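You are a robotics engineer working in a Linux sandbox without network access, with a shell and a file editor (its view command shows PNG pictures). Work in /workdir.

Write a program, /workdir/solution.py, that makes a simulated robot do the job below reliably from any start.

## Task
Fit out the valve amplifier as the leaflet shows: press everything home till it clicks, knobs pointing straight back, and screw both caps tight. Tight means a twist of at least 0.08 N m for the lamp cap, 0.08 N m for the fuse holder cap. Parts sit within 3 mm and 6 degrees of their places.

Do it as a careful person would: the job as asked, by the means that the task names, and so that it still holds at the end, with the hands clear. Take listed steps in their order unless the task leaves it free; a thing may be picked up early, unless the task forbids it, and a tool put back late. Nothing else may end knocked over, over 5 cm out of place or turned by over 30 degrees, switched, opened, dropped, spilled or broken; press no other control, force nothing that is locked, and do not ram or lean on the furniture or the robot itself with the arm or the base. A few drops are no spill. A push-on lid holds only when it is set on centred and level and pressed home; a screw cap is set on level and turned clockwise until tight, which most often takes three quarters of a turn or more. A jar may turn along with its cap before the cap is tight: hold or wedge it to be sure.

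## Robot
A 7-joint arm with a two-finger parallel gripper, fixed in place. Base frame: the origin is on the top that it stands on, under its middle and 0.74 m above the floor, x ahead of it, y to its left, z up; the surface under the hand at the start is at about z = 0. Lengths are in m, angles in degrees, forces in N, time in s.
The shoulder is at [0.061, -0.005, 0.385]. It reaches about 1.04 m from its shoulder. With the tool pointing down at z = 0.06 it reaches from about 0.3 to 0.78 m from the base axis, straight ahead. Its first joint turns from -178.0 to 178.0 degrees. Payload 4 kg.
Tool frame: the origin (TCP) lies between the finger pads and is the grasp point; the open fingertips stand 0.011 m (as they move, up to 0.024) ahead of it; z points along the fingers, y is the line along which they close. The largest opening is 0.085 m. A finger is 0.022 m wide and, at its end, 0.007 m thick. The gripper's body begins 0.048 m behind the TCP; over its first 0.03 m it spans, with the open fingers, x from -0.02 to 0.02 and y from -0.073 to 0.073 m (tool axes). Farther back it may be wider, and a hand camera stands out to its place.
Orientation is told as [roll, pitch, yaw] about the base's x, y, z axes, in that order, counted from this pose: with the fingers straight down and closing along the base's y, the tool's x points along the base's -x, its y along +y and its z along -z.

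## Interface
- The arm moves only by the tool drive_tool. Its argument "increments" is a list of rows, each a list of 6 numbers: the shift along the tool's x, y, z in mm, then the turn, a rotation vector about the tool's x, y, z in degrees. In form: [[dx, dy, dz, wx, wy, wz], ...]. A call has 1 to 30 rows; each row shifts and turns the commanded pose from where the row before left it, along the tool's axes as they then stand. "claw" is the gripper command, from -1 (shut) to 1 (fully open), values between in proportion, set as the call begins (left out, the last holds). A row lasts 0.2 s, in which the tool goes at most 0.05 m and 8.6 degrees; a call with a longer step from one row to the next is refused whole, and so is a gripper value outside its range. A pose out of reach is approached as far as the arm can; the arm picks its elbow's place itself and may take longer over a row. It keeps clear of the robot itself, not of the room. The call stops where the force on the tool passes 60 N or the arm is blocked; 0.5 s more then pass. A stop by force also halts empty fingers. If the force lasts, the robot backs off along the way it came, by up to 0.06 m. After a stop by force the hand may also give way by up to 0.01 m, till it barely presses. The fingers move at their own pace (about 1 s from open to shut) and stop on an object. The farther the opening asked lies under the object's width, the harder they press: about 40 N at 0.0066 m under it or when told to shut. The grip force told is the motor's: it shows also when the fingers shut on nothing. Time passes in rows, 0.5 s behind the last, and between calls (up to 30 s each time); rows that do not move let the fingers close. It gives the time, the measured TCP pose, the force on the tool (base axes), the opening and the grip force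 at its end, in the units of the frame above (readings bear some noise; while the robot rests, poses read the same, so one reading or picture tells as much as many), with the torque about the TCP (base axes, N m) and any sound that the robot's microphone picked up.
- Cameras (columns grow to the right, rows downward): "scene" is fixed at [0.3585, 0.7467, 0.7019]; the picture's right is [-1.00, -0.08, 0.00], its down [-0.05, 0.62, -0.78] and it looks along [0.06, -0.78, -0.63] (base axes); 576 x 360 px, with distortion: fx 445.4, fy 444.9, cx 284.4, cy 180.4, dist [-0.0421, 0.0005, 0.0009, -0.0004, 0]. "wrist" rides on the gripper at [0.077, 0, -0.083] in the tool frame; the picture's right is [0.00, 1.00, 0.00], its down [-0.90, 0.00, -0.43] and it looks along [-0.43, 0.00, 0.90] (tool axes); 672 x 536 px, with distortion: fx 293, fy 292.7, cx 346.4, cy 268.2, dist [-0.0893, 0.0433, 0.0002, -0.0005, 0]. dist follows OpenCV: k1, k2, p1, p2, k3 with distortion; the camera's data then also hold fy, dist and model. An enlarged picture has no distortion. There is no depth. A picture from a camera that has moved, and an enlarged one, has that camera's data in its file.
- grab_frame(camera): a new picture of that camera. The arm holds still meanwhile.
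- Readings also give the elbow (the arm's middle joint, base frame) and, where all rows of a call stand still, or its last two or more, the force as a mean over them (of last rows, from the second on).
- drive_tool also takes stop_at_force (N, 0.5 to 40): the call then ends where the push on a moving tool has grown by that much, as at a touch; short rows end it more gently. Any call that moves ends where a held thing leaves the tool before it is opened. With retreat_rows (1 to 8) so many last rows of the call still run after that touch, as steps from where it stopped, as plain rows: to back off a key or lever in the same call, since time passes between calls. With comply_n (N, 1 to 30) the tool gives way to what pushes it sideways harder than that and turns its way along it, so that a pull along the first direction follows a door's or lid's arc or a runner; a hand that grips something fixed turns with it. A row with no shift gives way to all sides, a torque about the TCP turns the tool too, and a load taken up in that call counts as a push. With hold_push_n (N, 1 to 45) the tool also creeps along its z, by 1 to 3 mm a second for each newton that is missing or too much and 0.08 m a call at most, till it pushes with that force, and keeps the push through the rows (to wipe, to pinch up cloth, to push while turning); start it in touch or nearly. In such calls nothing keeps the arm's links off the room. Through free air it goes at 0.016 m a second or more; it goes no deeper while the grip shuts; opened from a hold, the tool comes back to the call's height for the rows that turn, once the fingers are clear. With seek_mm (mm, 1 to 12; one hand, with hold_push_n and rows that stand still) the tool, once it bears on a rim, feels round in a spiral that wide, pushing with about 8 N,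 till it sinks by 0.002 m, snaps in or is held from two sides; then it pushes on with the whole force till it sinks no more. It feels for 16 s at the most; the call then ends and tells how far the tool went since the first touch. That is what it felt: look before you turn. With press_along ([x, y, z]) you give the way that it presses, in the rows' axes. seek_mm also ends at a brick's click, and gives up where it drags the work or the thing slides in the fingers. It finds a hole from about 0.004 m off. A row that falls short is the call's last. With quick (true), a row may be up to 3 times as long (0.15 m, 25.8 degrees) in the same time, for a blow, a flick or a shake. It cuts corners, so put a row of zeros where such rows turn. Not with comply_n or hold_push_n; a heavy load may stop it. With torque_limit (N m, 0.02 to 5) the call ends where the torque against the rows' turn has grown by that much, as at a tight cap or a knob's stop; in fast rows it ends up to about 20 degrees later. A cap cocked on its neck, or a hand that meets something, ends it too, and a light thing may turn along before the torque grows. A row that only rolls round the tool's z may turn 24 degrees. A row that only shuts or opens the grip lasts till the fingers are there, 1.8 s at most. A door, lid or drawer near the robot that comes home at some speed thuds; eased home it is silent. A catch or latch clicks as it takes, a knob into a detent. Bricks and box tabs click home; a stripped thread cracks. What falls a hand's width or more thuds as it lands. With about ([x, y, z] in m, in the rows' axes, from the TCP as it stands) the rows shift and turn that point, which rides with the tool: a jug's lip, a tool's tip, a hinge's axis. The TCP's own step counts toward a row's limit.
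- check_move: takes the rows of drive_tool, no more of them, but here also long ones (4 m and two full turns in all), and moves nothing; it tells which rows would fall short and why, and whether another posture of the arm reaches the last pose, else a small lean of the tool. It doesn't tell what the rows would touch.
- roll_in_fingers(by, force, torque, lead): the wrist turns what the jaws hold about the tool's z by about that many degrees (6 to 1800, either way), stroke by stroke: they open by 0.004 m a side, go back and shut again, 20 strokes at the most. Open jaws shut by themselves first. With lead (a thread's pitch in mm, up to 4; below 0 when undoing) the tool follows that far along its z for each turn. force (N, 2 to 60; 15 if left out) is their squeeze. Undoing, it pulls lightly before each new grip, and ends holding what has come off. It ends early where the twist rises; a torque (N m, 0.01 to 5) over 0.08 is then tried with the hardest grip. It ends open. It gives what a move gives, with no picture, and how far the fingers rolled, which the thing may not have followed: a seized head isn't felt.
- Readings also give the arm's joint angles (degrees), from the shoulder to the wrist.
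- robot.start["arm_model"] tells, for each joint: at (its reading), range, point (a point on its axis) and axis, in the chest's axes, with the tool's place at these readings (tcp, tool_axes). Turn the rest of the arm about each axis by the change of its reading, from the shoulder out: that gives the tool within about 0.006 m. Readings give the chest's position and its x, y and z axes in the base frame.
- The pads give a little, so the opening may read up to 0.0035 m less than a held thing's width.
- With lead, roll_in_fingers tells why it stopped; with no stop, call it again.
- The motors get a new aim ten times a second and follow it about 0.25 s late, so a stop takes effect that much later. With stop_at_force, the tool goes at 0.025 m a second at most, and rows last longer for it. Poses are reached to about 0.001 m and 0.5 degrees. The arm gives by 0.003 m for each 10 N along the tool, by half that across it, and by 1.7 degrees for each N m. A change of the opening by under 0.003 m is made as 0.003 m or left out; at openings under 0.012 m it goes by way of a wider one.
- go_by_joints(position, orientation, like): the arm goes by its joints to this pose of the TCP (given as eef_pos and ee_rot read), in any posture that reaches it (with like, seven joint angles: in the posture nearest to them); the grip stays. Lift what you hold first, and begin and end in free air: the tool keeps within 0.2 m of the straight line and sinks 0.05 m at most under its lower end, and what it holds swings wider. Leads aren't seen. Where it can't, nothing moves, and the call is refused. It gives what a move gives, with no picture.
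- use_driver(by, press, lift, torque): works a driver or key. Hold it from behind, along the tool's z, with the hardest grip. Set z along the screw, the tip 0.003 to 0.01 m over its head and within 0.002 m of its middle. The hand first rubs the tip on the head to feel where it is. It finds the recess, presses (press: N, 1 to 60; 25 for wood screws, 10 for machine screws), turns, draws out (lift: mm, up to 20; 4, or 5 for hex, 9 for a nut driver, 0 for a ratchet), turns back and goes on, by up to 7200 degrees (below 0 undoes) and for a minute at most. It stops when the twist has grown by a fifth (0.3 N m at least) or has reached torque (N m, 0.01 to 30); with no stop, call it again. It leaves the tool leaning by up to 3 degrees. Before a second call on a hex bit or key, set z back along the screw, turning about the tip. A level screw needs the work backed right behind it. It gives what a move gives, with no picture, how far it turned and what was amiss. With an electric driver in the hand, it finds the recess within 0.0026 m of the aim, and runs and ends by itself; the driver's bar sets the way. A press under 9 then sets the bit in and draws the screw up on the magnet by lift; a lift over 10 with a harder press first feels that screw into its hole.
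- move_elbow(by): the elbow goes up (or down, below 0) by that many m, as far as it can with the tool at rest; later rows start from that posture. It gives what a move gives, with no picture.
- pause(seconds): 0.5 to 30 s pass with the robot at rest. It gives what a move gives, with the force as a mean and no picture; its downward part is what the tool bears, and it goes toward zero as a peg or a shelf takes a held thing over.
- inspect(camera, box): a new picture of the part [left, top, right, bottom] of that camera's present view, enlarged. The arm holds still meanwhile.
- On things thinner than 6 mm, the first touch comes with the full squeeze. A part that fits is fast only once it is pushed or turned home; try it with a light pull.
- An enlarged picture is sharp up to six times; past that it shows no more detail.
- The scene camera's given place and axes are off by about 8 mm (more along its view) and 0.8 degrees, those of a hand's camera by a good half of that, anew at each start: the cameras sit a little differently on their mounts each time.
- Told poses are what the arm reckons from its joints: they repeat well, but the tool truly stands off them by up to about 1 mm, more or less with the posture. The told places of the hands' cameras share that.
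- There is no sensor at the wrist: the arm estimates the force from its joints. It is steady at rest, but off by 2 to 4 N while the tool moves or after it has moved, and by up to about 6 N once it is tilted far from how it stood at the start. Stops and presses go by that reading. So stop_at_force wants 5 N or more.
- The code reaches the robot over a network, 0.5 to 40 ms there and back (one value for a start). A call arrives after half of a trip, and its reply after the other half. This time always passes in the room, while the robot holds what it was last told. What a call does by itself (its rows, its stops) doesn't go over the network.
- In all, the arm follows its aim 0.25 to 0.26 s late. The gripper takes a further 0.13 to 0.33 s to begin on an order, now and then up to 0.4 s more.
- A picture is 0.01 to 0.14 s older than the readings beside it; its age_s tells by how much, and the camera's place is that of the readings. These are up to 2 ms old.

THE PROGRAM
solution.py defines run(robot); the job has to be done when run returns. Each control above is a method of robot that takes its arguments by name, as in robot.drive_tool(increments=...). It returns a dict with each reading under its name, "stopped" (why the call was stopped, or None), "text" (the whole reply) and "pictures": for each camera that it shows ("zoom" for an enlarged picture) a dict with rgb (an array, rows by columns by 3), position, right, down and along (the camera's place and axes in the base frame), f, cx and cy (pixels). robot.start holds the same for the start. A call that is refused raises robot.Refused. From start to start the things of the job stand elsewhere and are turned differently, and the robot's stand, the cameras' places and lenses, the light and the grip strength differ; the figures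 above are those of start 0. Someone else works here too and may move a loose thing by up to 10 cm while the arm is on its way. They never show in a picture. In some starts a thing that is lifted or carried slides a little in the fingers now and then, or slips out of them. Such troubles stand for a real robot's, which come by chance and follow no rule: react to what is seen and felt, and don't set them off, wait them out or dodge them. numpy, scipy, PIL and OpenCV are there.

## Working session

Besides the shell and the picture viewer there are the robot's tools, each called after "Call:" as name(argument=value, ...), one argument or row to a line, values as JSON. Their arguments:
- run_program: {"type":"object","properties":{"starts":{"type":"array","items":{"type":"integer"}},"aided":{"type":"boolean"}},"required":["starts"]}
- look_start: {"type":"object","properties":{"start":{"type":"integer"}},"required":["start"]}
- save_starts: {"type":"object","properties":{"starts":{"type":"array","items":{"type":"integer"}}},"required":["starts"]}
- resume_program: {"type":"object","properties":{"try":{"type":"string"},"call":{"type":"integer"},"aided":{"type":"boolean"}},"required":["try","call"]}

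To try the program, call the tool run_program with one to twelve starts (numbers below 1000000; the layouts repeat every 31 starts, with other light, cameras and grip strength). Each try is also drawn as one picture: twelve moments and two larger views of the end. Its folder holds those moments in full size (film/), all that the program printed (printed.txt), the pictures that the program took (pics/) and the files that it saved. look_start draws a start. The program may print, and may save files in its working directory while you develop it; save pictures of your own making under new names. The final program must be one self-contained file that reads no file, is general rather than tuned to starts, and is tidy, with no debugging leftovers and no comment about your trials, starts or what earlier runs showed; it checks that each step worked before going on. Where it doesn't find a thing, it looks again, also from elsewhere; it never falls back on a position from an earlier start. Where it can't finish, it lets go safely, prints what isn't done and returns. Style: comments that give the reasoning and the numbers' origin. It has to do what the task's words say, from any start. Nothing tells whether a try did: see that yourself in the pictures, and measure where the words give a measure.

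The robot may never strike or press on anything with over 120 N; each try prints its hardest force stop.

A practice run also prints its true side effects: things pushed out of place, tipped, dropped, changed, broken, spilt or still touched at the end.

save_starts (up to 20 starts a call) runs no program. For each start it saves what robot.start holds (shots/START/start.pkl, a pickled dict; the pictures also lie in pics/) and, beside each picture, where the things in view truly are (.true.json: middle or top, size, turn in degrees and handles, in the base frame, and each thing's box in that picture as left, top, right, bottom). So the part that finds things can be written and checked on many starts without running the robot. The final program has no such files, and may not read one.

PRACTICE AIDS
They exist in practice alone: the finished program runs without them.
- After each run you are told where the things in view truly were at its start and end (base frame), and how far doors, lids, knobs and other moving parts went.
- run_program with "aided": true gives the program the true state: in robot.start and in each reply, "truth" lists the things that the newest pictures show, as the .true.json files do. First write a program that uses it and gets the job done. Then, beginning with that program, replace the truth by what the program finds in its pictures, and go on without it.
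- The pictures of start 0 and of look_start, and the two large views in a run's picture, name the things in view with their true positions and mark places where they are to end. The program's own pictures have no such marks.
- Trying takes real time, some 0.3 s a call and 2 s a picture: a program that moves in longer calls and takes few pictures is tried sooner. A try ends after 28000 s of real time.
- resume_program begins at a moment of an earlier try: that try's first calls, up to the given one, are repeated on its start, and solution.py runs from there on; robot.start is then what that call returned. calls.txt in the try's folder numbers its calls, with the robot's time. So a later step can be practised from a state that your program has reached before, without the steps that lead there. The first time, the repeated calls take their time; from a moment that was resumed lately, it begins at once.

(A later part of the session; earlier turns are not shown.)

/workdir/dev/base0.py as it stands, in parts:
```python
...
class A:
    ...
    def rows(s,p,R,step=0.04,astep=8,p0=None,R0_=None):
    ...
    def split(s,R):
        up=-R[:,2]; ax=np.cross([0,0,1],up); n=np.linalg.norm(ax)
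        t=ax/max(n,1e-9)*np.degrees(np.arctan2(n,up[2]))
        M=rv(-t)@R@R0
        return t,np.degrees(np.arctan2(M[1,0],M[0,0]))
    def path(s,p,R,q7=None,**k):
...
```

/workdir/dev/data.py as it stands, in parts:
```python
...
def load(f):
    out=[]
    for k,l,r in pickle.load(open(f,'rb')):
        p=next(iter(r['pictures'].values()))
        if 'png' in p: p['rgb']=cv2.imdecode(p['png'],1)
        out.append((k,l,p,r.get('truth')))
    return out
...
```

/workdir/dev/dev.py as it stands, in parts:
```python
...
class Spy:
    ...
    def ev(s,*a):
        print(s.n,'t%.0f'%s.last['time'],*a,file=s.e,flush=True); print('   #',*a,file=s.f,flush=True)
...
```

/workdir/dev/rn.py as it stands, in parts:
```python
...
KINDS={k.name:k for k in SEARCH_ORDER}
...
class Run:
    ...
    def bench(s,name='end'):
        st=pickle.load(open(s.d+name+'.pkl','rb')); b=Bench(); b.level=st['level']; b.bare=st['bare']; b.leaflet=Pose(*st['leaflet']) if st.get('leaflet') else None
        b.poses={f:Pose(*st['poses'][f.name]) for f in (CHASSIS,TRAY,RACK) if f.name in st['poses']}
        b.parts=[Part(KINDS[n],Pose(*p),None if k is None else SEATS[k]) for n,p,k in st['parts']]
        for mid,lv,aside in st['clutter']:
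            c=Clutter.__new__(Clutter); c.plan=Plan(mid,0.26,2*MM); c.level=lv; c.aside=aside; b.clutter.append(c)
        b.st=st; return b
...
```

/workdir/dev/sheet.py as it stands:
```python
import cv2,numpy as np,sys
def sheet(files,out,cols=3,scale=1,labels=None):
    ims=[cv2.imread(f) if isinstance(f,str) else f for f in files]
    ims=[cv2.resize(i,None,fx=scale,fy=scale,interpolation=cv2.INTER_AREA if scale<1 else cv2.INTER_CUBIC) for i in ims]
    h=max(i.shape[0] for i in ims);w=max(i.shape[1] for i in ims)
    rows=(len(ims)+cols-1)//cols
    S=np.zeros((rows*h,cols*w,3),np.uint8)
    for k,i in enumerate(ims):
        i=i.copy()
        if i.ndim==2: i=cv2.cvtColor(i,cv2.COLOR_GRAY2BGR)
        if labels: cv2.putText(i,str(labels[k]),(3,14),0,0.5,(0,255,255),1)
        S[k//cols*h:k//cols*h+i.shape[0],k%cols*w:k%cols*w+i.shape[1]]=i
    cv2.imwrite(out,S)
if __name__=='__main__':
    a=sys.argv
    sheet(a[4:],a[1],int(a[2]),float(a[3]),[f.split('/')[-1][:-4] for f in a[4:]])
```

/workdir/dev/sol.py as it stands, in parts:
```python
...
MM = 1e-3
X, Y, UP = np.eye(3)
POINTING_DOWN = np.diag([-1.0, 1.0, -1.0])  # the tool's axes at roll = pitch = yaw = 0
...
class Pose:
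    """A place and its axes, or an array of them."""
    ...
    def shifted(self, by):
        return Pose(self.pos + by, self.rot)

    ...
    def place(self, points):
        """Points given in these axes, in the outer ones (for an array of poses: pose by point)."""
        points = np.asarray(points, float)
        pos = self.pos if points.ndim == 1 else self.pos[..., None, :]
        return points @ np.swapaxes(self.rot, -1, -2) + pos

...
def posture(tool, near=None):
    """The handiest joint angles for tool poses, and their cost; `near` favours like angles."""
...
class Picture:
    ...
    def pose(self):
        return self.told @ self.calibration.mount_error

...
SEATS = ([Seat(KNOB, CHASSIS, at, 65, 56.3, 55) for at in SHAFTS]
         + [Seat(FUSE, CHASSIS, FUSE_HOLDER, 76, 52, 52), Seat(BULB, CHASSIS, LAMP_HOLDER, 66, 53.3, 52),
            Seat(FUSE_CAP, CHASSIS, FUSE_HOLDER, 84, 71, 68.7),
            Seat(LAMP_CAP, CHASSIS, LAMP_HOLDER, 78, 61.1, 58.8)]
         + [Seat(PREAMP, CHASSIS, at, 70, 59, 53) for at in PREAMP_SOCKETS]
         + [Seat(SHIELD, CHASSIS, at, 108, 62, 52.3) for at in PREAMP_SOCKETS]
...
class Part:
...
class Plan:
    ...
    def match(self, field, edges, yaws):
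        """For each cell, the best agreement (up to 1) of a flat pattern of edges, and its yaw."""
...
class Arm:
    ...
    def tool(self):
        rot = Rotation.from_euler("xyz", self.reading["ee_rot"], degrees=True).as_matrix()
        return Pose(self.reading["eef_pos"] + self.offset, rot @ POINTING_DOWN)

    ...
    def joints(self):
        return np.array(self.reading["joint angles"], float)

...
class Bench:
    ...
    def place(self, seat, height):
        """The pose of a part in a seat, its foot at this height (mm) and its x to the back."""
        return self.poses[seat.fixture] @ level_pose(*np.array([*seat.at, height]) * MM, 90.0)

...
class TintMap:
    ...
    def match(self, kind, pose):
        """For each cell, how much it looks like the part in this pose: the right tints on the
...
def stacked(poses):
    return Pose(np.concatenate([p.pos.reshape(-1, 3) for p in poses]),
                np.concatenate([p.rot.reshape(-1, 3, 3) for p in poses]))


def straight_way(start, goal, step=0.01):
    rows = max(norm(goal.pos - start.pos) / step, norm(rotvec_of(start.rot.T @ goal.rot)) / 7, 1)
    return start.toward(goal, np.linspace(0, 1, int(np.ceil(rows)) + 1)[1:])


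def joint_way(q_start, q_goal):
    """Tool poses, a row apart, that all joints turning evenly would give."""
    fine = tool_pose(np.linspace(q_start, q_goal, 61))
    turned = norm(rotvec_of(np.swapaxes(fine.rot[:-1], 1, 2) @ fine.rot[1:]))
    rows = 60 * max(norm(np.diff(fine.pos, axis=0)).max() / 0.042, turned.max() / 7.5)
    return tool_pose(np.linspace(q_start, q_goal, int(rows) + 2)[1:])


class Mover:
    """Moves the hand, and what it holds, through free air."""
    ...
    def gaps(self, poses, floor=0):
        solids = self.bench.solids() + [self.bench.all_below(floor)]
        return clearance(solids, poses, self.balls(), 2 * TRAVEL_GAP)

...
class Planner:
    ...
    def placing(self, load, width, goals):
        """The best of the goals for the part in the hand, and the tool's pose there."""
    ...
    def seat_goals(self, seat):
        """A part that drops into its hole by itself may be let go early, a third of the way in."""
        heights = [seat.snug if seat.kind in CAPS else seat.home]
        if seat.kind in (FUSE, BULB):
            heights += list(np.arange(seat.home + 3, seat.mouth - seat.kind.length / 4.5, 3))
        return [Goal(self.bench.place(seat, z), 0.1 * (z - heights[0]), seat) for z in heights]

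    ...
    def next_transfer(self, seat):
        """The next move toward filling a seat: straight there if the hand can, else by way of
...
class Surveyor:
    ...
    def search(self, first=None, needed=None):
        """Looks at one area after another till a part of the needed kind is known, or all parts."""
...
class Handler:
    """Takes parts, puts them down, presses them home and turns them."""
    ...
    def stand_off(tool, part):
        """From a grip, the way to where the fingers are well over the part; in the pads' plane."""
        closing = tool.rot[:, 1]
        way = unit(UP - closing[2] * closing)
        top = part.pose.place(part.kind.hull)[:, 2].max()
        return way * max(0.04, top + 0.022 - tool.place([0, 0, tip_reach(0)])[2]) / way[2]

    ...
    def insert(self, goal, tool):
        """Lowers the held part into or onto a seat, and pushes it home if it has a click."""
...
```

View /workdir/view/a.png

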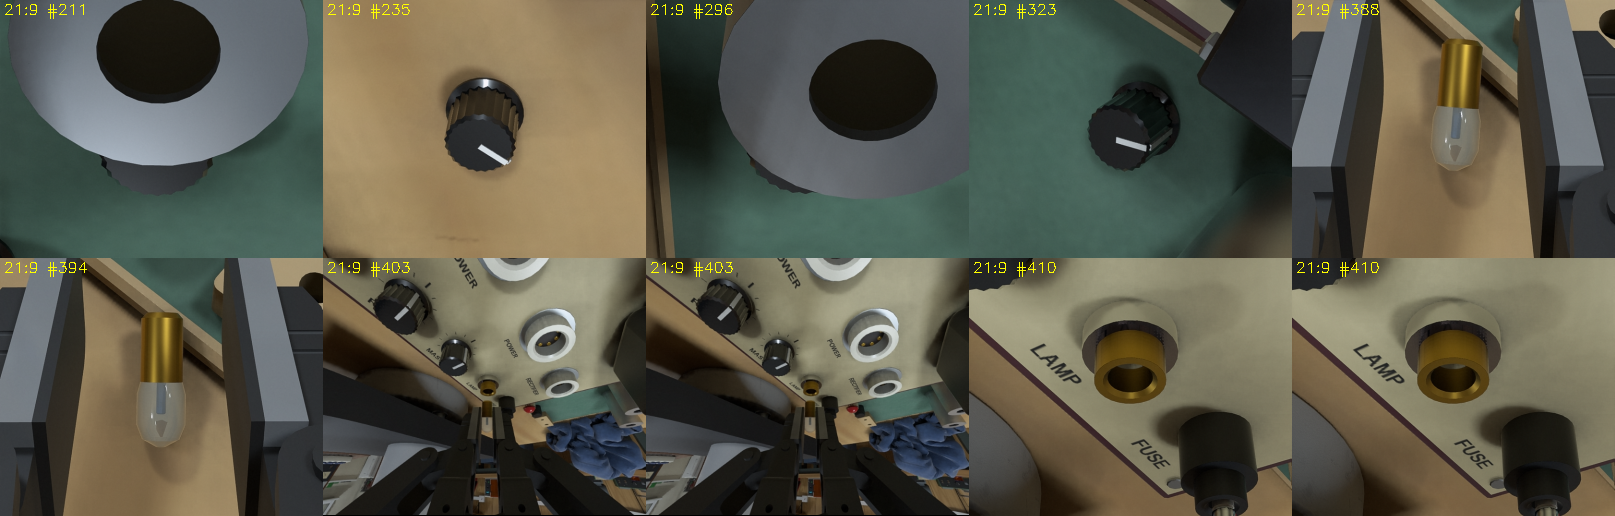

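```bash
cd /workdir; grep -E "^(39[5-9]|40[0-9]) " runs/021_start9/log.txt | cut -c1-230; grep -h " grip w" runs/021_start*/ev.txt | awk '{print $4,$5}' | sort | uniq -c | sort -k2 | awk '{printf "%s:%s,%s  ",$1,$2,$3}' | head -c 2500; python3 dev/rn.py 2 0.9 21:9 402 403; ls runs/021_start9/film | head -20
```

```text
395 drive incre=6 stop_=7.0 t 612.1 [157.1, -193.9, 35.5] [0, 62, -141] F [0.0, 1.5, -0.7] Tz -0.04 w 23.6 0 q [-127, 80, -26, 109, -4, 49, 151]  
396 drive incre=2 stop_=7.0 t 613.0 [157.3, -192.5, 27.6] [0, 62, -141] F [-0.8, 1.3, -0.9] Tz -0.11 w 23.6 0 q [-127, 81, -26, 108, -3, 49, 152]  
397 drive incre=2 stop_=7.0 t 613.9 [157.5, -193.6, 23.3] [1, 62, -140] F [0.3, 2.4, -1.3] Tz -0.08 w 23.6 0 q [-127, 82, -26, 107, -3, 49, 152]  
398 drive incre=1 claw=-0.95 t 615.2 [157.5, -193.6, 23.2] [1, 62, -140] F [0.1, 2.3, -1.2] Tz -0.08 w 9.9 29 q [-127, 82, -26, 107, -3, 49, 152]  
399 drive incre=5 t 616.7 [157.5, -192.6, 43.2] [1, 62, -140] F [-0.7, 0.9, -1.3] Tz -0.25 w 9.9 29 q [-128, 79, -27, 109, -3, 50, 151]  
400 drive incre=30 t 623.3 [218.3, 52.3, 163.6] [0, -30, -123] F [0.7, 0.8, 1.9] Tz -0.29 w 9.9 29 q [34, 33, -3, 133, 17, 43, 4]  
401 drive incre=2 t 624.2 [218.1, 51.7, 114.4] [0, -30, -123] F [-0.5, 2.1, 0.4] Tz 0.01 w 9.9 30 q [36, 42, 0, 134, 18, 34, 3]  
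402 inspect
403 grab_frame
404 drive incre=2 t 625.3 [218.6, 51.9, 109.4] [0, -30, -123] F [-0.9, 2.0, 1.2] Tz 0.13 w 9.9 29 q [37, 43, 0, 134, 19, 33, 2]  
405 drive incre=2 t 626.2 [217.4, 51.5, 104.5] [0, -30, -123] F [-0.1, 1.5, 2.4] Tz -0.04 w 9.9 29 q [37, 44, 0, 134, 19, 32, 2]  
406 drive incre=5 stop_=7.0 t 627.5 [217.8, 51.5, 100.7] [0, -30, -123] F [0.3, 2.4, 2.5] Tz 0.01 w 9.9 29 q [37, 45, 1, 134, 19, 31, 2]  stopped in row 4: the force on the tool changed by as much as was aske
407 drive incre=2 hold_=10 seek_=3 t 637.1 [214.5, 46.6, 94.3] [1, -31, -124] F [-0.6, 1.5, 2.0] Tz -0.16 w 9.9 29 q [38, 47, 1, 134, 19, 30, 0]  stopped in row 2: it sank and bears again, or is held from two sides; 
408 drive incre=1 claw=-0.46 t 638.4 [214.5, 46.5, 94.2] [1, -31, -124] F [-0.7, 2.0, 1.3] Tz -0.15 w 23.2 0 q [38, 47, 1, 134, 19, 30, 0]  
409 drive incre=5 t 639.9 [214.2, 46.9, 134.6] [1, -31, -124] F [-1.7, 1.7, 0.4] Tz -0.13 w 23.2 0 q [36, 39, 0, 134, 18, 38, 2]  
1:w10.0/11.0,f29  1:w10.1/11.0,f28  1:w10.1/11.0,f29  1:w10.4/11.0,f28  1:w10.4/11.0,f31  2:w10.4/11.0,f32  1:w10.5/11.0,f30  1:w10.5/11.0,f32  1:w20.4/20.0,f33  2:w20.4/20.0,f35  1:w20.4/20.0,f37  1:w20.4/21.0,f33  1:w20.4/21.0,f34  6:w20.4/21.0,f38  2:w20.4/21.0,f42  1:w20.4/21.0,f43  3:w20.4/21.0,f44  3:w20.4/21.0,f45  1:w20.5/20.0,f36  2:w20.5/20.0,f38  1:w20.5/21.0,f36  2:w20.5/21.0,f42  2:w20.5/21.0,f47  1:w20.7/20.0,f33  1:w20.7/20.0,f34  1:w20.7/20.0,f36  1:w20.7/21.0,f31  1:w20.7/21.0,f38  4:w20.7/21.0,f42  1:w20.7/21.0,f43  2:w20.8/20.0,f37  1:w20.8/20.0,f40  1:w20.8/21.0,f35  3:w20.8/21.0,f44  3:w20.8/21.0,f45  2:w20.8/21.0,f47  1:w20.9/20.0,f35  2:w20.9/21.0,f33  1:w20.9/21.0,f34  1:w20.9/21.0,f41  3:w20.9/21.0,f42  1:w21.9/23.0,f37  1:w22.7/23.0,f34  1:w22.8/23.0,f35  1:w22.9/23.0,f42  1:w27.4/28.0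,f40  1:w27.4/28.0,f42  3:w27.6/29.0,f37  2:w27.6/29.0,f43  2:w27.7/29.0,f41  1:w27.8/29.0,f42  1:w28.1/29.0,f40  1:w28.1/29.0,f41  1:w28.1/29.0,f42  1:w28.4/28.0,f36  2:w28.4/29.0,f41  2:w28.4/29.0,f43  4:w28.5/29.0,f37  1:w28.5/29.0,f42  1:w28.8/29.0,f43  1:w5.9/6.0,f45  1:w6.0/6.0,f36  1:w6.0/6.0,f42  1:w6.1/6.0,f44  1:w6.3/6.0,f41  1:w6.5/6.0,f40  1:w61.2/62.0,f41  1:w9.9/11.0,f28  1:w9.9/11.0,f29  00_0s.png
01_92s.png
02_225s.png
03_437s.png
04_830s.png
05_1144s.png
06_1416s.png
07_1941s.png
08_2664s.png
09_3273s.png
10_3828s.png
11_4249s.png
```

View /workdir/view/a.png

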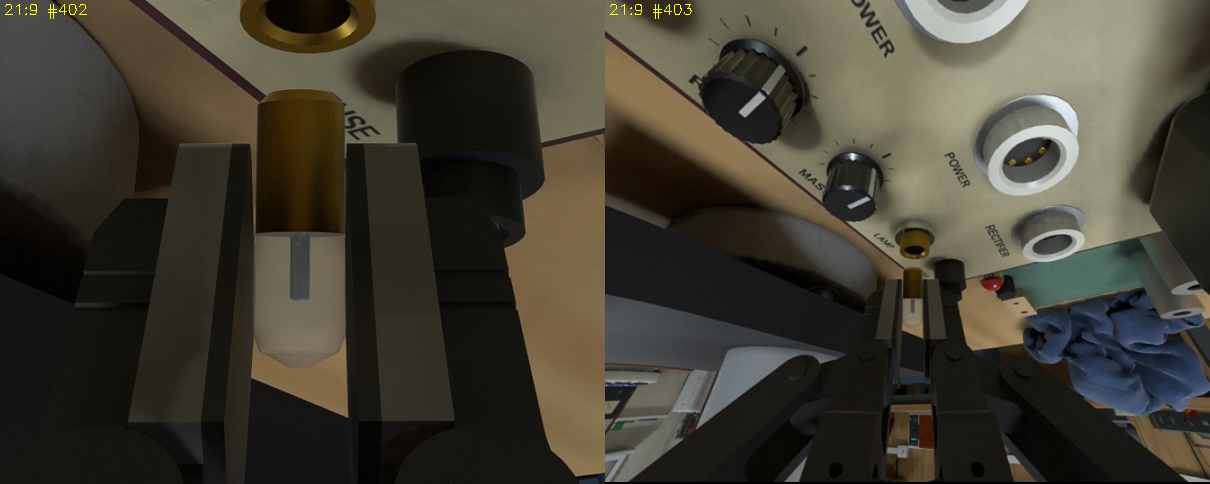

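```bash
cd /workdir; awk '$1>=410 && $1<=880' runs/021_start9/ev.txt | grep study | cut -c1-60; grep -E "^(41[0-9]|42[0-9]) " runs/021_start9/log.txt | grep -E "grab|insp|thud" | cut -c1-100 | tr '\n' ' '; python3 - <<'E'
import sys; sys.path.insert(0,'dev')
from rn import *
R=Run('21:9'); ks=[k for k in sorted(R.files) if 410<k<432]
sheet([R.files[k] for k in ks],'/workdir/view/a.png',4,0.6,ks)
E
```

```text
430 t672 study (209.6 36.3) missing {'bulb': 1}
467 t721 study (277.2 472.9) missing {'bulb': 1}
487 t754 study (280.8 -165.2) missing {'bulb': 1}
504 t774 study (284.3 146.9) missing {'bulb': 1}
529 t817 study (19.9 -87.5) missing {'bulb': 1}
559 t875 study (50.1 411.6) missing {'bulb': 1}
579 t905 study (516.0 -167.6) missing {'bulb': 1}
599 t931 study (552.2 431.3) missing {'bulb': 1}
616 t952 study (251.4 -402.0) missing {'bulb': 1}
644 t994 study (317.7 696.0) missing {'bulb': 1}
671 t1030 study (277.2 472.9) missing {'bulb': 1}
690 t1059 study (280.5 -165.0) missing {'bulb': 1}
717 t1089 study (284.6 147.0) missing {'bulb': 1}
745 t1134 study (20.0 -87.7) missing {'bulb': 1}
764 t1162 study (49.9 411.4) missing {'bulb': 1}
795 t1208 study (516.2 -167.5) missing {'bulb': 1}
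830 t1258 study (552.0 431.4) missing {'bulb': 1}
849 t1285 study (251.6 -402.1) missing {'bulb': 1}
868 t1313 study (317.4 695.9) missing {'bulb': 1}
410 inspect 415 grab_frame 416 inspect 419 grab_frame 420 inspect 423 grab_frame 424 inspect 429 grab_frame 
```

View /workdir/view/a.png

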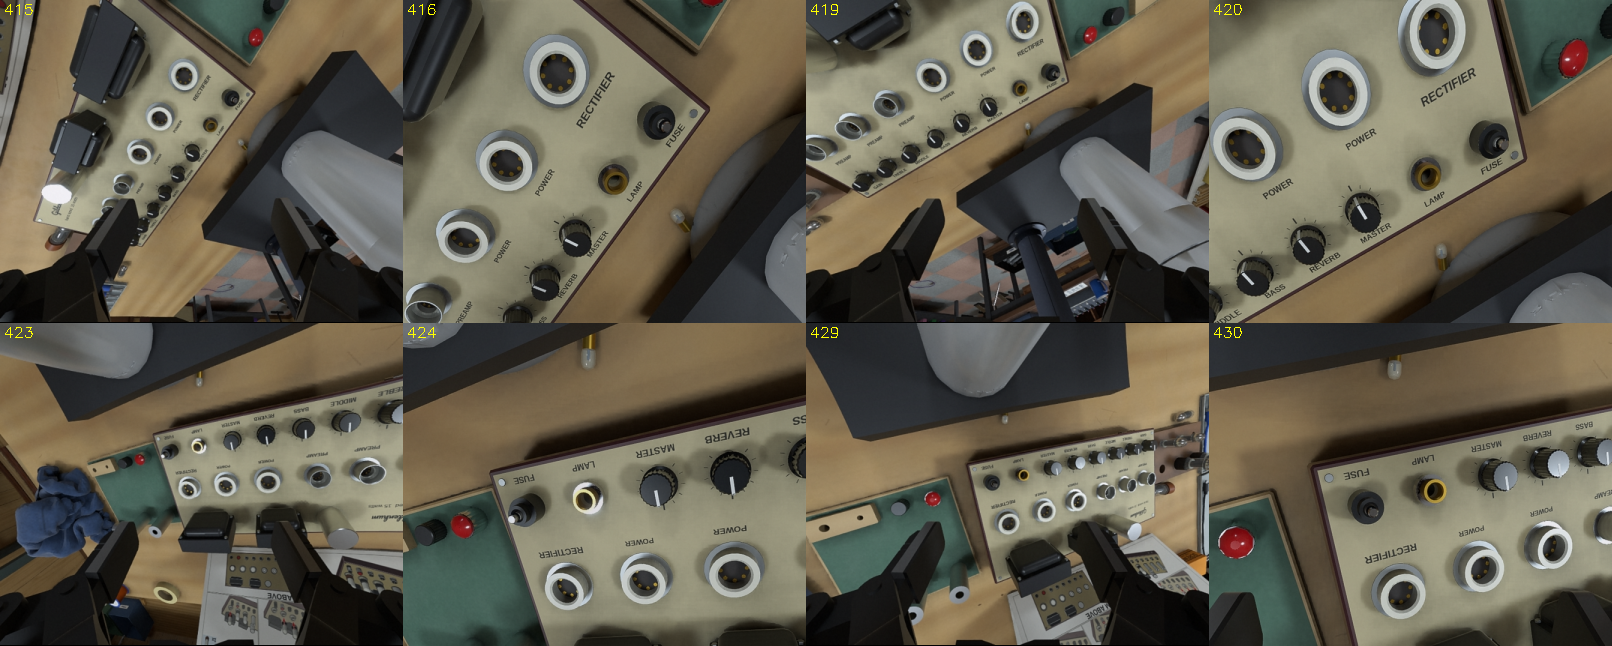

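```bash
cd /workdir; grep -n "== seat 8" -A14 runs/021_start17/ev.txt | cut -c1-130; python3 - <<'E'
import re
L=open('/workdir/runs/021_start17/log.txt').read().split('\n')
out=[]
for l in L:
    m=re.match(r'(\d+) drive (.*?) t \S+ \[(.*?)\] \[(.*?)\] F \[(.*?)\] Tz (\S+) w (\S+) (\d+)',l)
    if m and 420<int(m[1])<760 and float(m[7])<23 and 'claw' not in m[2]: out.append((int(m[1]),float(m[6]),m[3].split(',')[2],m[8]))
s='';last=0
for n,t,z,f in out:
    s+=(' | %d z%s:'%(n,z) if n>last+1 else '')+' %.2f'%t; last=n
print(s)
E
```

```text
105:388 t594 == seat 8 fuse cap
106-388 t594 PLAN fuse cap (82 -213 17) up0 c0.6 a22 h9 tilt22 -> seat cpu0
107-392 t599  glance fuse cap 93/61 d (0.2 0.3 -0.0) a0.1 z7.6   
108-396 t604  grip w20.4/21.0 f45 off (0.8 -0.2 0.2)
109-399 t608  held 78/63 d (-0.1 0.0 -0.1) a1.1   
110-400 t608  refit s0.85 (-0.3 0.5 0.0) -0.04
111-406 t616  inserted foot (0.0 0.1 71.2) clicks 0
112-409 t619  glance fuse cap 97/70 d (-0.0 -0.0 -0.2) a0.6 z70.4   
113-409 t619  stroke tilt22 sweep105
114-581 t906  screwed False
115-581 t906 TROUBLE the cap does not get tight
116-583 t908  stroke tilt22 sweep105
117-742 t1186  screwed False
118-742 t1186 TROUBLE the cap does not get tight
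119-744 t1189  stroke tilt22 sweep105
 | 422 z 96.1: 0.04 0.18 0.14 | 429 z 95.8: 0.19 -0.11 0.05 | 436 z 95.3: 0.09 0.10 0.27 | 443 z 95.2: 0.06 0.17 0.07 | 453 z 94.6: 0.02 0.15 0.08 | 462 z 95.3: 0.02 0.26 0.00 | 471 z 94.4: 0.11 0.11 0.09 | 479 z 94.4: 0.08 0.02 0.07 | 488 z 94.5: 0.03 0.04 0.06 | 495 z 94.3: 0.32 0.16 0.25 | 503 z 94.4: 0.23 0.22 0.35 | 510 z 93.7: 0.13 0.08 0.27 | 516 z 94.0: 0.32 0.18 0.34 | 526 z 93.8: 0.21 0.09 0.37 | 535 z 93.6: 0.27 0.29 0.41 | 542 z 93.9: 0.18 0.33 0.16 | 552 z 93.8: 0.36 0.19 0.35 | 560 z 94.2: 0.30 0.15 0.30 | 568 z 93.7: 0.21 0.16 0.27 | 574 z 94.2: 0.37 0.18 0.25 | 590 z 93.9: 0.24 0.13 | 596 z 96.1: 0.21 0.16 0.35 | 603 z 95.8: 0.25 0.03 0.27 | 611 z 95.3: 0.29 0.24 0.27 | 617 z 95.4: 0.26 0.11 0.23 | 624 z 95.4: 0.22 0.15 0.33 | 631 z 94.9: 0.28 0.22 0.15 | 637 z 95.2: 0.21 0.18 0.25 | 644 z 94.4: 0.24 0.14 0.27 | 652 z 94.3: 0.29 0.14 0.12 | 659 z 93.9: 0.21 0.17 0.34 | 665 z 93.8: 0.18 0.09 0.38 | 674 z 94.0: 0.22 0.27 0.30 | 682 z 93.4: 0.29 0.19 0.26 | 692 z 93.9: 0.30 0.13 0.27 | 700 z 94.0: 0.35 0.17 0.28 | 707 z 93.8: 0.27 0.03 0.27 | 714 z 94.1: 0.28 0.15 0.20 | 722 z 94.0: 0.23 0.18 0.25 | 730 z 94.3: 0.11 0.19 0.29 | 737 z 93.8: 0.10 0.06 0.22 | 751 z 93.1: 0.18 0.07 | 757 z 96.4: 0.20 0.28 0.26
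```

```bash
cd /workdir; awk '$1>=630' runs/021_start22/ev.txt | cut -c1-140 | grep -v refit | head -60
```

```text
633 t964  glance preamp valve 73/80 d (-5.0 1.4 -0.1) a0.6 z10.0  T(0.4 -0.5 -0.9)/90 
633 t964 PLAN preamp valve (170 497 10) LY105/90 c4.3 a52 h31 tilt38 -> seat cpu0
637 t969  glance preamp valve 86/57 d (0.1 -0.2 -0.0) a0.3 z10.0  T(0.3 -0.8 -0.9)/90 
641 t974  grip w20.7/21.0 f42 off (-0.6 -0.8 0.2)
642 t976 TROUBLE no clear way
642 t976 TROUBLE no clear way
645 t982  held 92/42 d (-0.6 0.9 0.4) a0.8  TAKEN T(0.8 0.2 -0.4)/90
650 t988  glance preamp valve 81/53 d (1.2 -1.2 -0.2) a1.0 z10.2  T(0.6 -0.5 -0.6)/90 
663 t1014 examine preamp valve (122 359 10) LY91/89 75/78 ok T(1.1 -0.8 -0.8)/90
663 t1014 PLAN preamp valve (122 359 10) LY91/89 c3.6 a45 h31 tilt44 -> seat cpu0
668 t1025  glance preamp valve 83/56 d (-0.4 -1.0 0.0) a0.0 z9.8  T(0.7 -1.8 -0.8)/90 
672 t1030  grip w20.7/21.0 f43 off (-0.0 0.4 -0.1)
677 t1044  held 94/93 d (-1.3 0.6 -0.7) a1.9  TAKEN T(1.1 -0.2 -1.3)/1
684 t1051  inserted foot (1.0 1.1 51.4) clicks 1
687 t1054  glance preamp valve 99/84 d (-0.4 0.7 0.0) a0.8 z53.0  T(1.1 -0.1 -0.5)/1 
687 t1054 == seat 13 shield
687 t1054 PLAN shield (349 -164 38) up0 c0.2 a0 h24 tilt0 -> seat cpu0
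692 t1066  glance shield 76/84 d (-0.1 -0.2 -0.1) a0.2 z7.4  T(1.1 0.5 -0.6)/0 
696 t1072  grip w27.8/29.0 f42 off (-0.8 0.0 -0.5)
701 t1082  held 83/32 d (-0.7 0.0 -0.4) a0.3  TAKEN T(-0.3 -0.5 -1.1)/0
708 t1092  inserted foot (-0.7 -0.9 51.5) clicks 1
711 t1095  glance shield 87/86 d (-0.6 -0.7 -1.3) a0.2 z50.9  T(0.6 -0.4 -1.1)/0 
711 t1095 == seat 14 shield
711 t1095 PLAN shield (361 -108 22) LY93/90 c4.1 a68 h44 tilt22 -> seat cpu1
716 t1106  glance shield 40/4 d (-3.7 1.6 0.0) a3.1 z22.0   FAIL
716 t1106 TROUBLE the shield is not where it should be
736 t1132 study (362.0 -108.5) missing {'shield': 1}
748 t1161 examine shield (316 -161 22) LY41/89 73/88 ok T(0.5 0.7 0.2)/90
748 t1161 PLAN shield (316 -161 22) LY41/89 c2.0 a45 h28 tilt44 -> seat cpu1
752 t1170  glance shield 87/9 d (-0.8 -0.1 -0.1) a0.2 z21.9  T(-0.3 0.6 0.0)/90 
756 t1175  grip w28.1/29.0 f42 off (-0.1 0.3 0.0)
761 t1186  held 89/80 d (0.6 -0.4 -1.4) a0.4  TAKEN T(1.1 -0.3 -1.7)/1
768 t1196  inserted foot (-0.4 -1.4 50.5) clicks 1
771 t1198  glance shield 95/98 d (-0.7 -0.6 -1.1) a0.6 z51.1  T(0.4 0.5 -0.9)/0 
771 t1198 == seat 15 shield
771 t1198 PLAN shield (518 -195 13) LY99/90 c4.1 a90 h36 tilt0 -> lay cpu1
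777 t1215  glance shield 74/81 d (-0.1 0.7 -0.0) a0.3 z13.9  T(1.2 0.3 -0.2)/90 
781 t1221  grip w28.5/29.0 f42 off (0.1 0.0 -0.2)
785 t1226  held 78/87 d (-0.3 1.0 -1.6) a0.8  TAKEN T(0.4 1.0 -1.9)/90
790 t1232  glance shield 80/91 d (0.7 0.2 -0.4) a0.6 z12.8  T(0.5 0.9 -1.0)/90 
790 t1232 PLAN shield (510 -270 13) LY150/90 c1.6 a22 h28 tilt68 -> seat cpu0
800 t1272 TROUBLE the arm did not arrive
801 t1273 PLAN shield (510 -270 13) LY150/90 c1.6 a22 h28 tilt68 -> seat cpu0
811 t1303 TROUBLE the arm did not arrive
812 t1305 PLAN shield (510 -270 13) LY150/90 c1.6 a22 h28 tilt68 -> seat cpu0
822 t1335 TROUBLE the arm did not arrive
823 t1337 PLAN shield (510 -270 13) LY150/90 c1.6 a22 h28 tilt68 -> seat cpu0
833 t1367 TROUBLE the arm did not arrive
834 t1368 PLAN shield (510 -270 13) LY150/90 c1.6 a22 h28 tilt68 -> seat cpu0
844 t1398 TROUBLE the arm did not arrive
845 t1400 PLAN shield (510 -270 13) LY150/90 c1.6 a22 h28 tilt68 -> seat cpu0
855 t1429 TROUBLE the arm did not arrive
856 t1430 PLAN shield (510 -270 13) LY150/90 c1.6 a22 h28 tilt68 -> seat cpu0
866 t1460 TROUBLE the arm did not arrive
867 t1461 PLAN shield (510 -270 13) LY150/90 c1.6 a22 h28 tilt68 -> seat cpu0
877 t1491 TROUBLE the arm did not arrive
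878 t1492 PLAN shield (510 -270 13) LY150/90 c1.6 a22 h28 tilt68 -> seat cpu0
888 t1522 TROUBLE the arm did not arrive
889 t1523 PLAN shield (510 -270 13) LY150/90 c1.6 a22 h28 tilt68 -> seat cpu0
899 t1553 TROUBLE the arm did not arrive
```

```bash
cd /workdir/dev; cat > e3.py <<'E'
from rn import *
import re
def parse(d):
    out={}
    for l in open(d+'log.txt'):
        m=re.match(r'(\d+) drive (.*?) t \S+ \[(.*?)\] \[(.*?)\] F \[(.*?)\] Tz (\S+) w (\S+) (\d+)',l)
        if m: out[int(m[1])]=dict(k=m[2],p=np.array(eval(m[3]))*MM,F=np.array(eval(m[5])),T=float(m[6]),w=float(m[7]),f=int(m[8]))
    return out
for r in sys.argv[1:]:
    R=Run(r); L=parse(R.d); b=R.bench(); ev=open(R.d+'ev.txt').read().split('\n')
    starts=[(int(l.split()[0]),l.split()[3]) for l in ev if ' stroke ' in l]; ends=[int(l.split()[0]) for l in ev if 'screwed' in l]
    for j,((a,tilt),e) in enumerate(list(zip(starts,ends))[:2 if r!='21:17' else 1]):
        ax=b.place(SEATS[8+j],0).pos
        T=lambda n:L[n]['T']+np.cross(L[n]['p']-ax,L[n]['F'])[2]
        opens=[n for n in range(a+3,e) if n in L and 'claw' in L[n]['k'] and L[n]['f']<5 and n-1 in L and L[n-1]['f']>20][1:]
        print(r,j,tilt); print('  mean3',' '.join('%3d'%(100*np.mean([T(n-k) for k in(1,2,3)])) for n in opens))
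        print('  last ',' '.join('%3d'%(100*T(n-1)) for n in opens)); print('  open ',' '.join('%3d'%(100*T(n)) for n in opens))
E
python3 e3.py 21:17 21:13 21:25 21:10 21:22 20:28
```

```text
21:17 0 tilt22
  mean3  14   8  13  13   8  12  17  10   6  29  28  18  33  23  35  26  32  27  23  28
  last   16  13  23  12   9   4  18  15  12  30  39  31  42  38  45  18  39  34  30  28
  open    7  11  13  18   3   7  21  15  10   2  15  -6  18  -3   8   1   5   9   9  -4
21:13 0 tilt30
  mean3  -6   4   0  -1   7  -4   0   4   6  17  26
  last   -8   9 -13 -12   7 -12  -3   9   4  13  23
  open   -7  15  -1 -10  11 -10  -9  11   2  -3   1
21:13 1 tilt22
  mean3   7  11  13   3   0   1   4   1   1   1   8  29  24
  last    0  13  11  12  -7   3   2   9   7   1  14  29  13
  open   -1  11   9  11  -9   1   0   9   2   0   4   8  -7
21:25 0 tilt23
  mean3  -4  -5   0   5  -5   6  -3  -1   5  37  31
  last  -14 -15  -8   8   4  16  -6  -8  -4  26  27
  open  -13 -12  -7  13   4  17  -4   1  -5  -4 -17
21:25 1 tilt15
  mean3  -7  -1  -8   2  -8   0  -6   1  -7  10  11
  last    0  -1 -15   3  -3  -1  -1   4 -15  31  25
  open   -7  -1 -14   1  -5  -1  -5   3  -4  11   3
21:10 0 tilt23
  mean3 -13   0  -8   3  -4  -5  -3  -4 -11  26  39
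  last  -16  -2  -5  -2 -14 -22   5 -19 -12  17  26
  open  -18  -7  -5  -2 -15 -21   5 -15 -14 -17  -3
21:10 1 tilt22
  mean3   1  -2  -7   0   0 -12  -9  -2  -2  26  23
  last   -4   3   1 -11   7 -22 -10   0   0  14   7
  open   -5   3   3 -20   7 -25 -27  -1  12 -10 -13
21:22 0 tilt30
  mean3  10  16  10  20  13  23  23   7  16  35  34
  last   29  35  13  27  28  22  42  20  35  71  47
  open   29  34  11  23  26  24  39  17  31  46  25
21:22 1 tilt22
  mean3  13   8   5  10   6  20   0   3   8  22  25  26
  last   23  21  13   9  13  42  11   4  23  39  37  29
  open   23  25  13   8  11  42   7   4  13  13  20   4
20:28 0 tilt23
  mean3  21  13  11  18  18   4  23  25  15  17  12  47  50
  last   23  16  14  30  20  16  30  30  16  30  20  62  60
  open   23  16  25  30  17  27  25  20  17  13  13  21  27
20:28 1 tilt22
  mean3  11   3   9  20  19  13   8  17  13  43  45
  last   16   1  13  38  18  22  16  19  10  37  46
  open   14   0   8  34  15  29  14  19   9  14  19
```

```bash
cd /workdir/dev; grep -E "^(79[0-9]|80[0-1]) " ../runs/021_start22/log.txt | cut -c1-220; cat > e2.py <<'E'
from rn import *
R=Run('21:22'); b=R.bench('t0800'); pl=Planner(b)
T=pl.next_transfer(SEATS[15]); tool=T.part.pose@T.grip
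h=tool.shifted(Handler.stand_off(tool,T.part))
print(h.pos,Rotation.from_matrix(h.rot@POINTING_DOWN).as_euler('xyz',degrees=True),posture(h))
b=R.bench('t0642'); st=b.st
class A: pass
arm=A(); arm.tool=Pose(*st['tool']); arm.width=0.0207; arm.joints=posture(arm.tool)[0]
m=Mover(arm,b); m.load=Part(KINDS[st['load'][0]],Pose(*st['load'][1]))
pl=Planner(b); g,tool=pl.placing(m.load,0.0207,pl.seat_goals(SEATS[12]))
goal=tool.shifted(UP*(84-53)*MM); qg=posture(goal,arm.joints)[0]
print(arm.tool.pos,arm.joints.round(),goal.pos,qg.round(),m.gaps(stacked([arm.tool,goal])))
for height in np.arange(0.05,0.62,0.06):
    lifted, above = (p.shifted(UP * max(0, height - p.pos[2])) for p in (arm.tool, goal))
    q_lifted, q_above = posture(lifted, arm.joints)[0], posture(above, qg)[0]
    up, across, down = (straight_way(arm.tool, lifted, 0.03), joint_way(q_lifted, q_above), straight_way(above, goal, 0.03))
    print(round(height,2),(1e3*np.array([m.gaps(up).min(),m.gaps(across,62).min(),m.gaps(down).min()])).round(1))
print((m.gaps(up)*1e3).round(1),(m.gaps(down)*1e3).round(1))
E
python3 e2.py;  python3 - <<'E'
import pickle
d=pickle.load(open('/workdir/shots/5/start.pkl','rb'))
print(d['arm_model']['range'])
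E
```

```text
790 inspect
791 drive incre=1 claw=-0.04 t 1232.7 [503.8, -267.9, 73.2] [0, 1, 150] F [0.2, 1.0, -1.1] Tz 0.06 w 41.1 0 q [-38, 54, -12, 92, 16, 35, -12]  
792 drive incre=30 t 1239.3 [576.9, 24.0, 339.9] [70, -26, -29] F [3.7, 1.9, 1.5] Tz 0.53 w 41.1 0 q [-48, 40, -23, 116, -82, 57, -92]  
793 drive incre=23 t 1244.0 [534.8, -230.4, 289.7] [21, 69, -177] F [-0.3, 0.6, 1.8] Tz 0.21 w 41.1 0 q [-54, 45, -29, 145, -175, 74, -150]  
794 go_by_joints REFUSED it found no way there; nothing moved
795 drive incre=4 t 1245.4 [535.4, -229.7, 361.1] [22, 69, -177] F [-1.1, 0.5, 0.9] Tz 0.21 w 41.1 0 q [-55, 27, -29, 143, -176, 56, -159]  
796 go_by  t 1261.0 [493.1, -260.3, 359.7] [0, 68, 150] F [-1.5, -0.9, 1.2] Tz 0.39 w 41.1 0 q [-81, 74, -102, 144, -41, -92, 82]  
797 drive incre=30 t 1267.6 [511.3, -271.3, 240.0] [53, -50, -90] F [-0.1, -0.1, -0.3] Tz 0.23 w 41.1 0 q [-79, 105, -92, 144, -13, -98, -113]  
798 drive incre=20 t 1270.6 [504.0, -268.3, 193.2] [65, 24, -131] F [0.6, -0.6, 2.5] Tz 0.35 w 41.1 0 q [-81, 126, -96, 143, -2, -98, -175]  
799 drive incre=4 t 1271.9 [506.4, -268.8, 250.1] [65, 24, -130] F [0.7, -1.0, 0.3] Tz 0.33 w 41.1 0 q [-74, 119, -109, 145, -13, -107, -175]  
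800 go_by_joints REFUSED it found no way there; nothing moved
801 drive incre=1 claw=1.0 t 1273.4 [506.3, -268.7, 249.3] [65, 24, -130] F [0.6, -0.4, 0.0] Tz 0.22 w 85.1 0 q [-74, 119, -109, 145, -13, -107, -175]  
[ 0.4940025  -0.26070056  0.06609067] [ -0.54921325  67.6157649  149.37036175] (array([ -37.55166623,   84.57811698,   -5.        ,  134.88422083,
          4.77764308, -106.40533075,    8.43076223]), array(0.75061253))
[0.16443057 0.51465253 0.04972874] [87. 83.  5. 33.  8. 99. 20.] [0.26337086 0.21974151 0.12922336] [ 88.  55. -11. 135.  78.  58. 165.] [0.01978666 0.0097604 ]
0.05 [ 20.1 -41.5   9.8]
0.11 [28.  -9.4  9.8]
0.17 [28.   5.1  9.8]
0.23 [28.   9.8  9.8]
0.29 [28.   9.8  9.8]
0.35 [28.   9.8  9.8]
0.41 [28.   9.8  9.8]
0.47 [28.   9.8  9.8]
0.53 [28.   9.8  9.8]
0.59 [28.   9.8  9.8]
[28. 28. 28. 28. 28. 28. 28. 28. 28. 28. 28. 28. 28. 28. 28. 28. 28. 28.
 28.] [9.8 9.8 9.8 9.8 9.8 9.8 9.8 9.8 9.8 9.8 9.8 9.8 9.8 9.8 9.8 9.8]
[[-175.0, 175.0], [-126.0, 126.0], [-175.0, 175.0], [2.0, 145.0], [-175.0, 175.0], [-117.0, 117.0], [-175.0, 175.0]]
```

```bash
cd /workdir/dev; cat > e4.py <<'E'
import glob,re,sys,numpy as np,collections
V=r'\((\S+) (\S+) (\S+)\)'
acc=collections.defaultdict(list)
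for d in sorted(sum([glob.glob('../runs/%s_*/ev.txt'%r) for r in sys.argv[1:]],[])):
    L=open(d).read().split('\n'); off=[]; rows=[]; kind=None
    for i,l in enumerate(L):
        if m:=re.search(r'PLAN (\w+)',l): kind=m[1]+('*' if 'LY' in l else ''); seat='-> seat' in l
        if (m:=re.search(r'glance .* z(\S+) .*T'+V,l)) and float(m[1])>45 and abs(float(m[4]))<2: off.append(np.array(m.groups()[1:],float))
        if (m:=re.search(r'held \S+ d '+V+'.*T'+V+r'/(\d+)',l)) and seat and int(m[7])<20: rows.append((kind,np.array(m.groups()[:3],float),np.array(m.groups()[3:6],float)))
    if off:
      for k,dd,T in rows: acc[k].append((T-np.mean(off,0),dd))
for k,v in acc.items():
    T=np.array([a for a,b in v]); d=np.array([b for a,b in v])
    print(k,len(v),[(w,round(float(np.sqrt((((T-(1-w)*d)[:,:2])**2).sum(1).mean())),2)) for w in (0,.25,.5,.75,1)],'dz',(T-d)[:,2].mean().round(2),T[:,2].mean().round(2))
E
python3 e4.py 020 021
```

```text
knob 56 [(0, 1.12), (0.25, 0.91), (0.5, 0.73), (0.75, 0.61), (1, 0.59)] dz 0.49 -0.43
fuse 10 [(0, 1.71), (0.25, 1.23), (0.5, 0.87), (0.75, 0.8), (1, 1.06)] dz 0.27 -0.2
preamp 16 [(0, 1.39), (0.25, 1.17), (0.5, 1.0), (0.75, 0.91), (1, 0.91)] dz 0.38 -0.45
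preamp* 7 [(0, 1.97), (0.25, 1.59), (0.5, 1.23), (0.75, 0.95), (1, 0.8)] dz 0.31 0.18
shield 8 [(0, 0.6), (0.25, 0.7), (0.5, 0.85), (0.75, 1.02), (1, 1.21)] dz 0.09 -0.56
shield* 9 [(0, 0.92), (0.25, 0.91), (0.5, 0.99), (0.75, 1.13), (1, 1.32)] dz -0.32 -0.61
power 7 [(0, 0.76), (0.25, 0.61), (0.5, 0.5), (0.75, 0.49), (1, 0.58)] dz 0.39 0.02
power* 1 [(0, 0.22), (0.25, 0.26), (0.5, 0.29), (0.75, 0.32), (1, 0.36)] dz -0.21 -0.21
rectifier* 1 [(0, 1.4), (0.25, 1.32), (0.5, 1.24), (0.75, 1.16), (1, 1.09)] dz 0.29 -0.21
rectifier 3 [(0, 1.03), (0.25, 0.96), (0.5, 0.9), (0.75, 0.87), (1, 0.86)] dz 0.25 0.41
```

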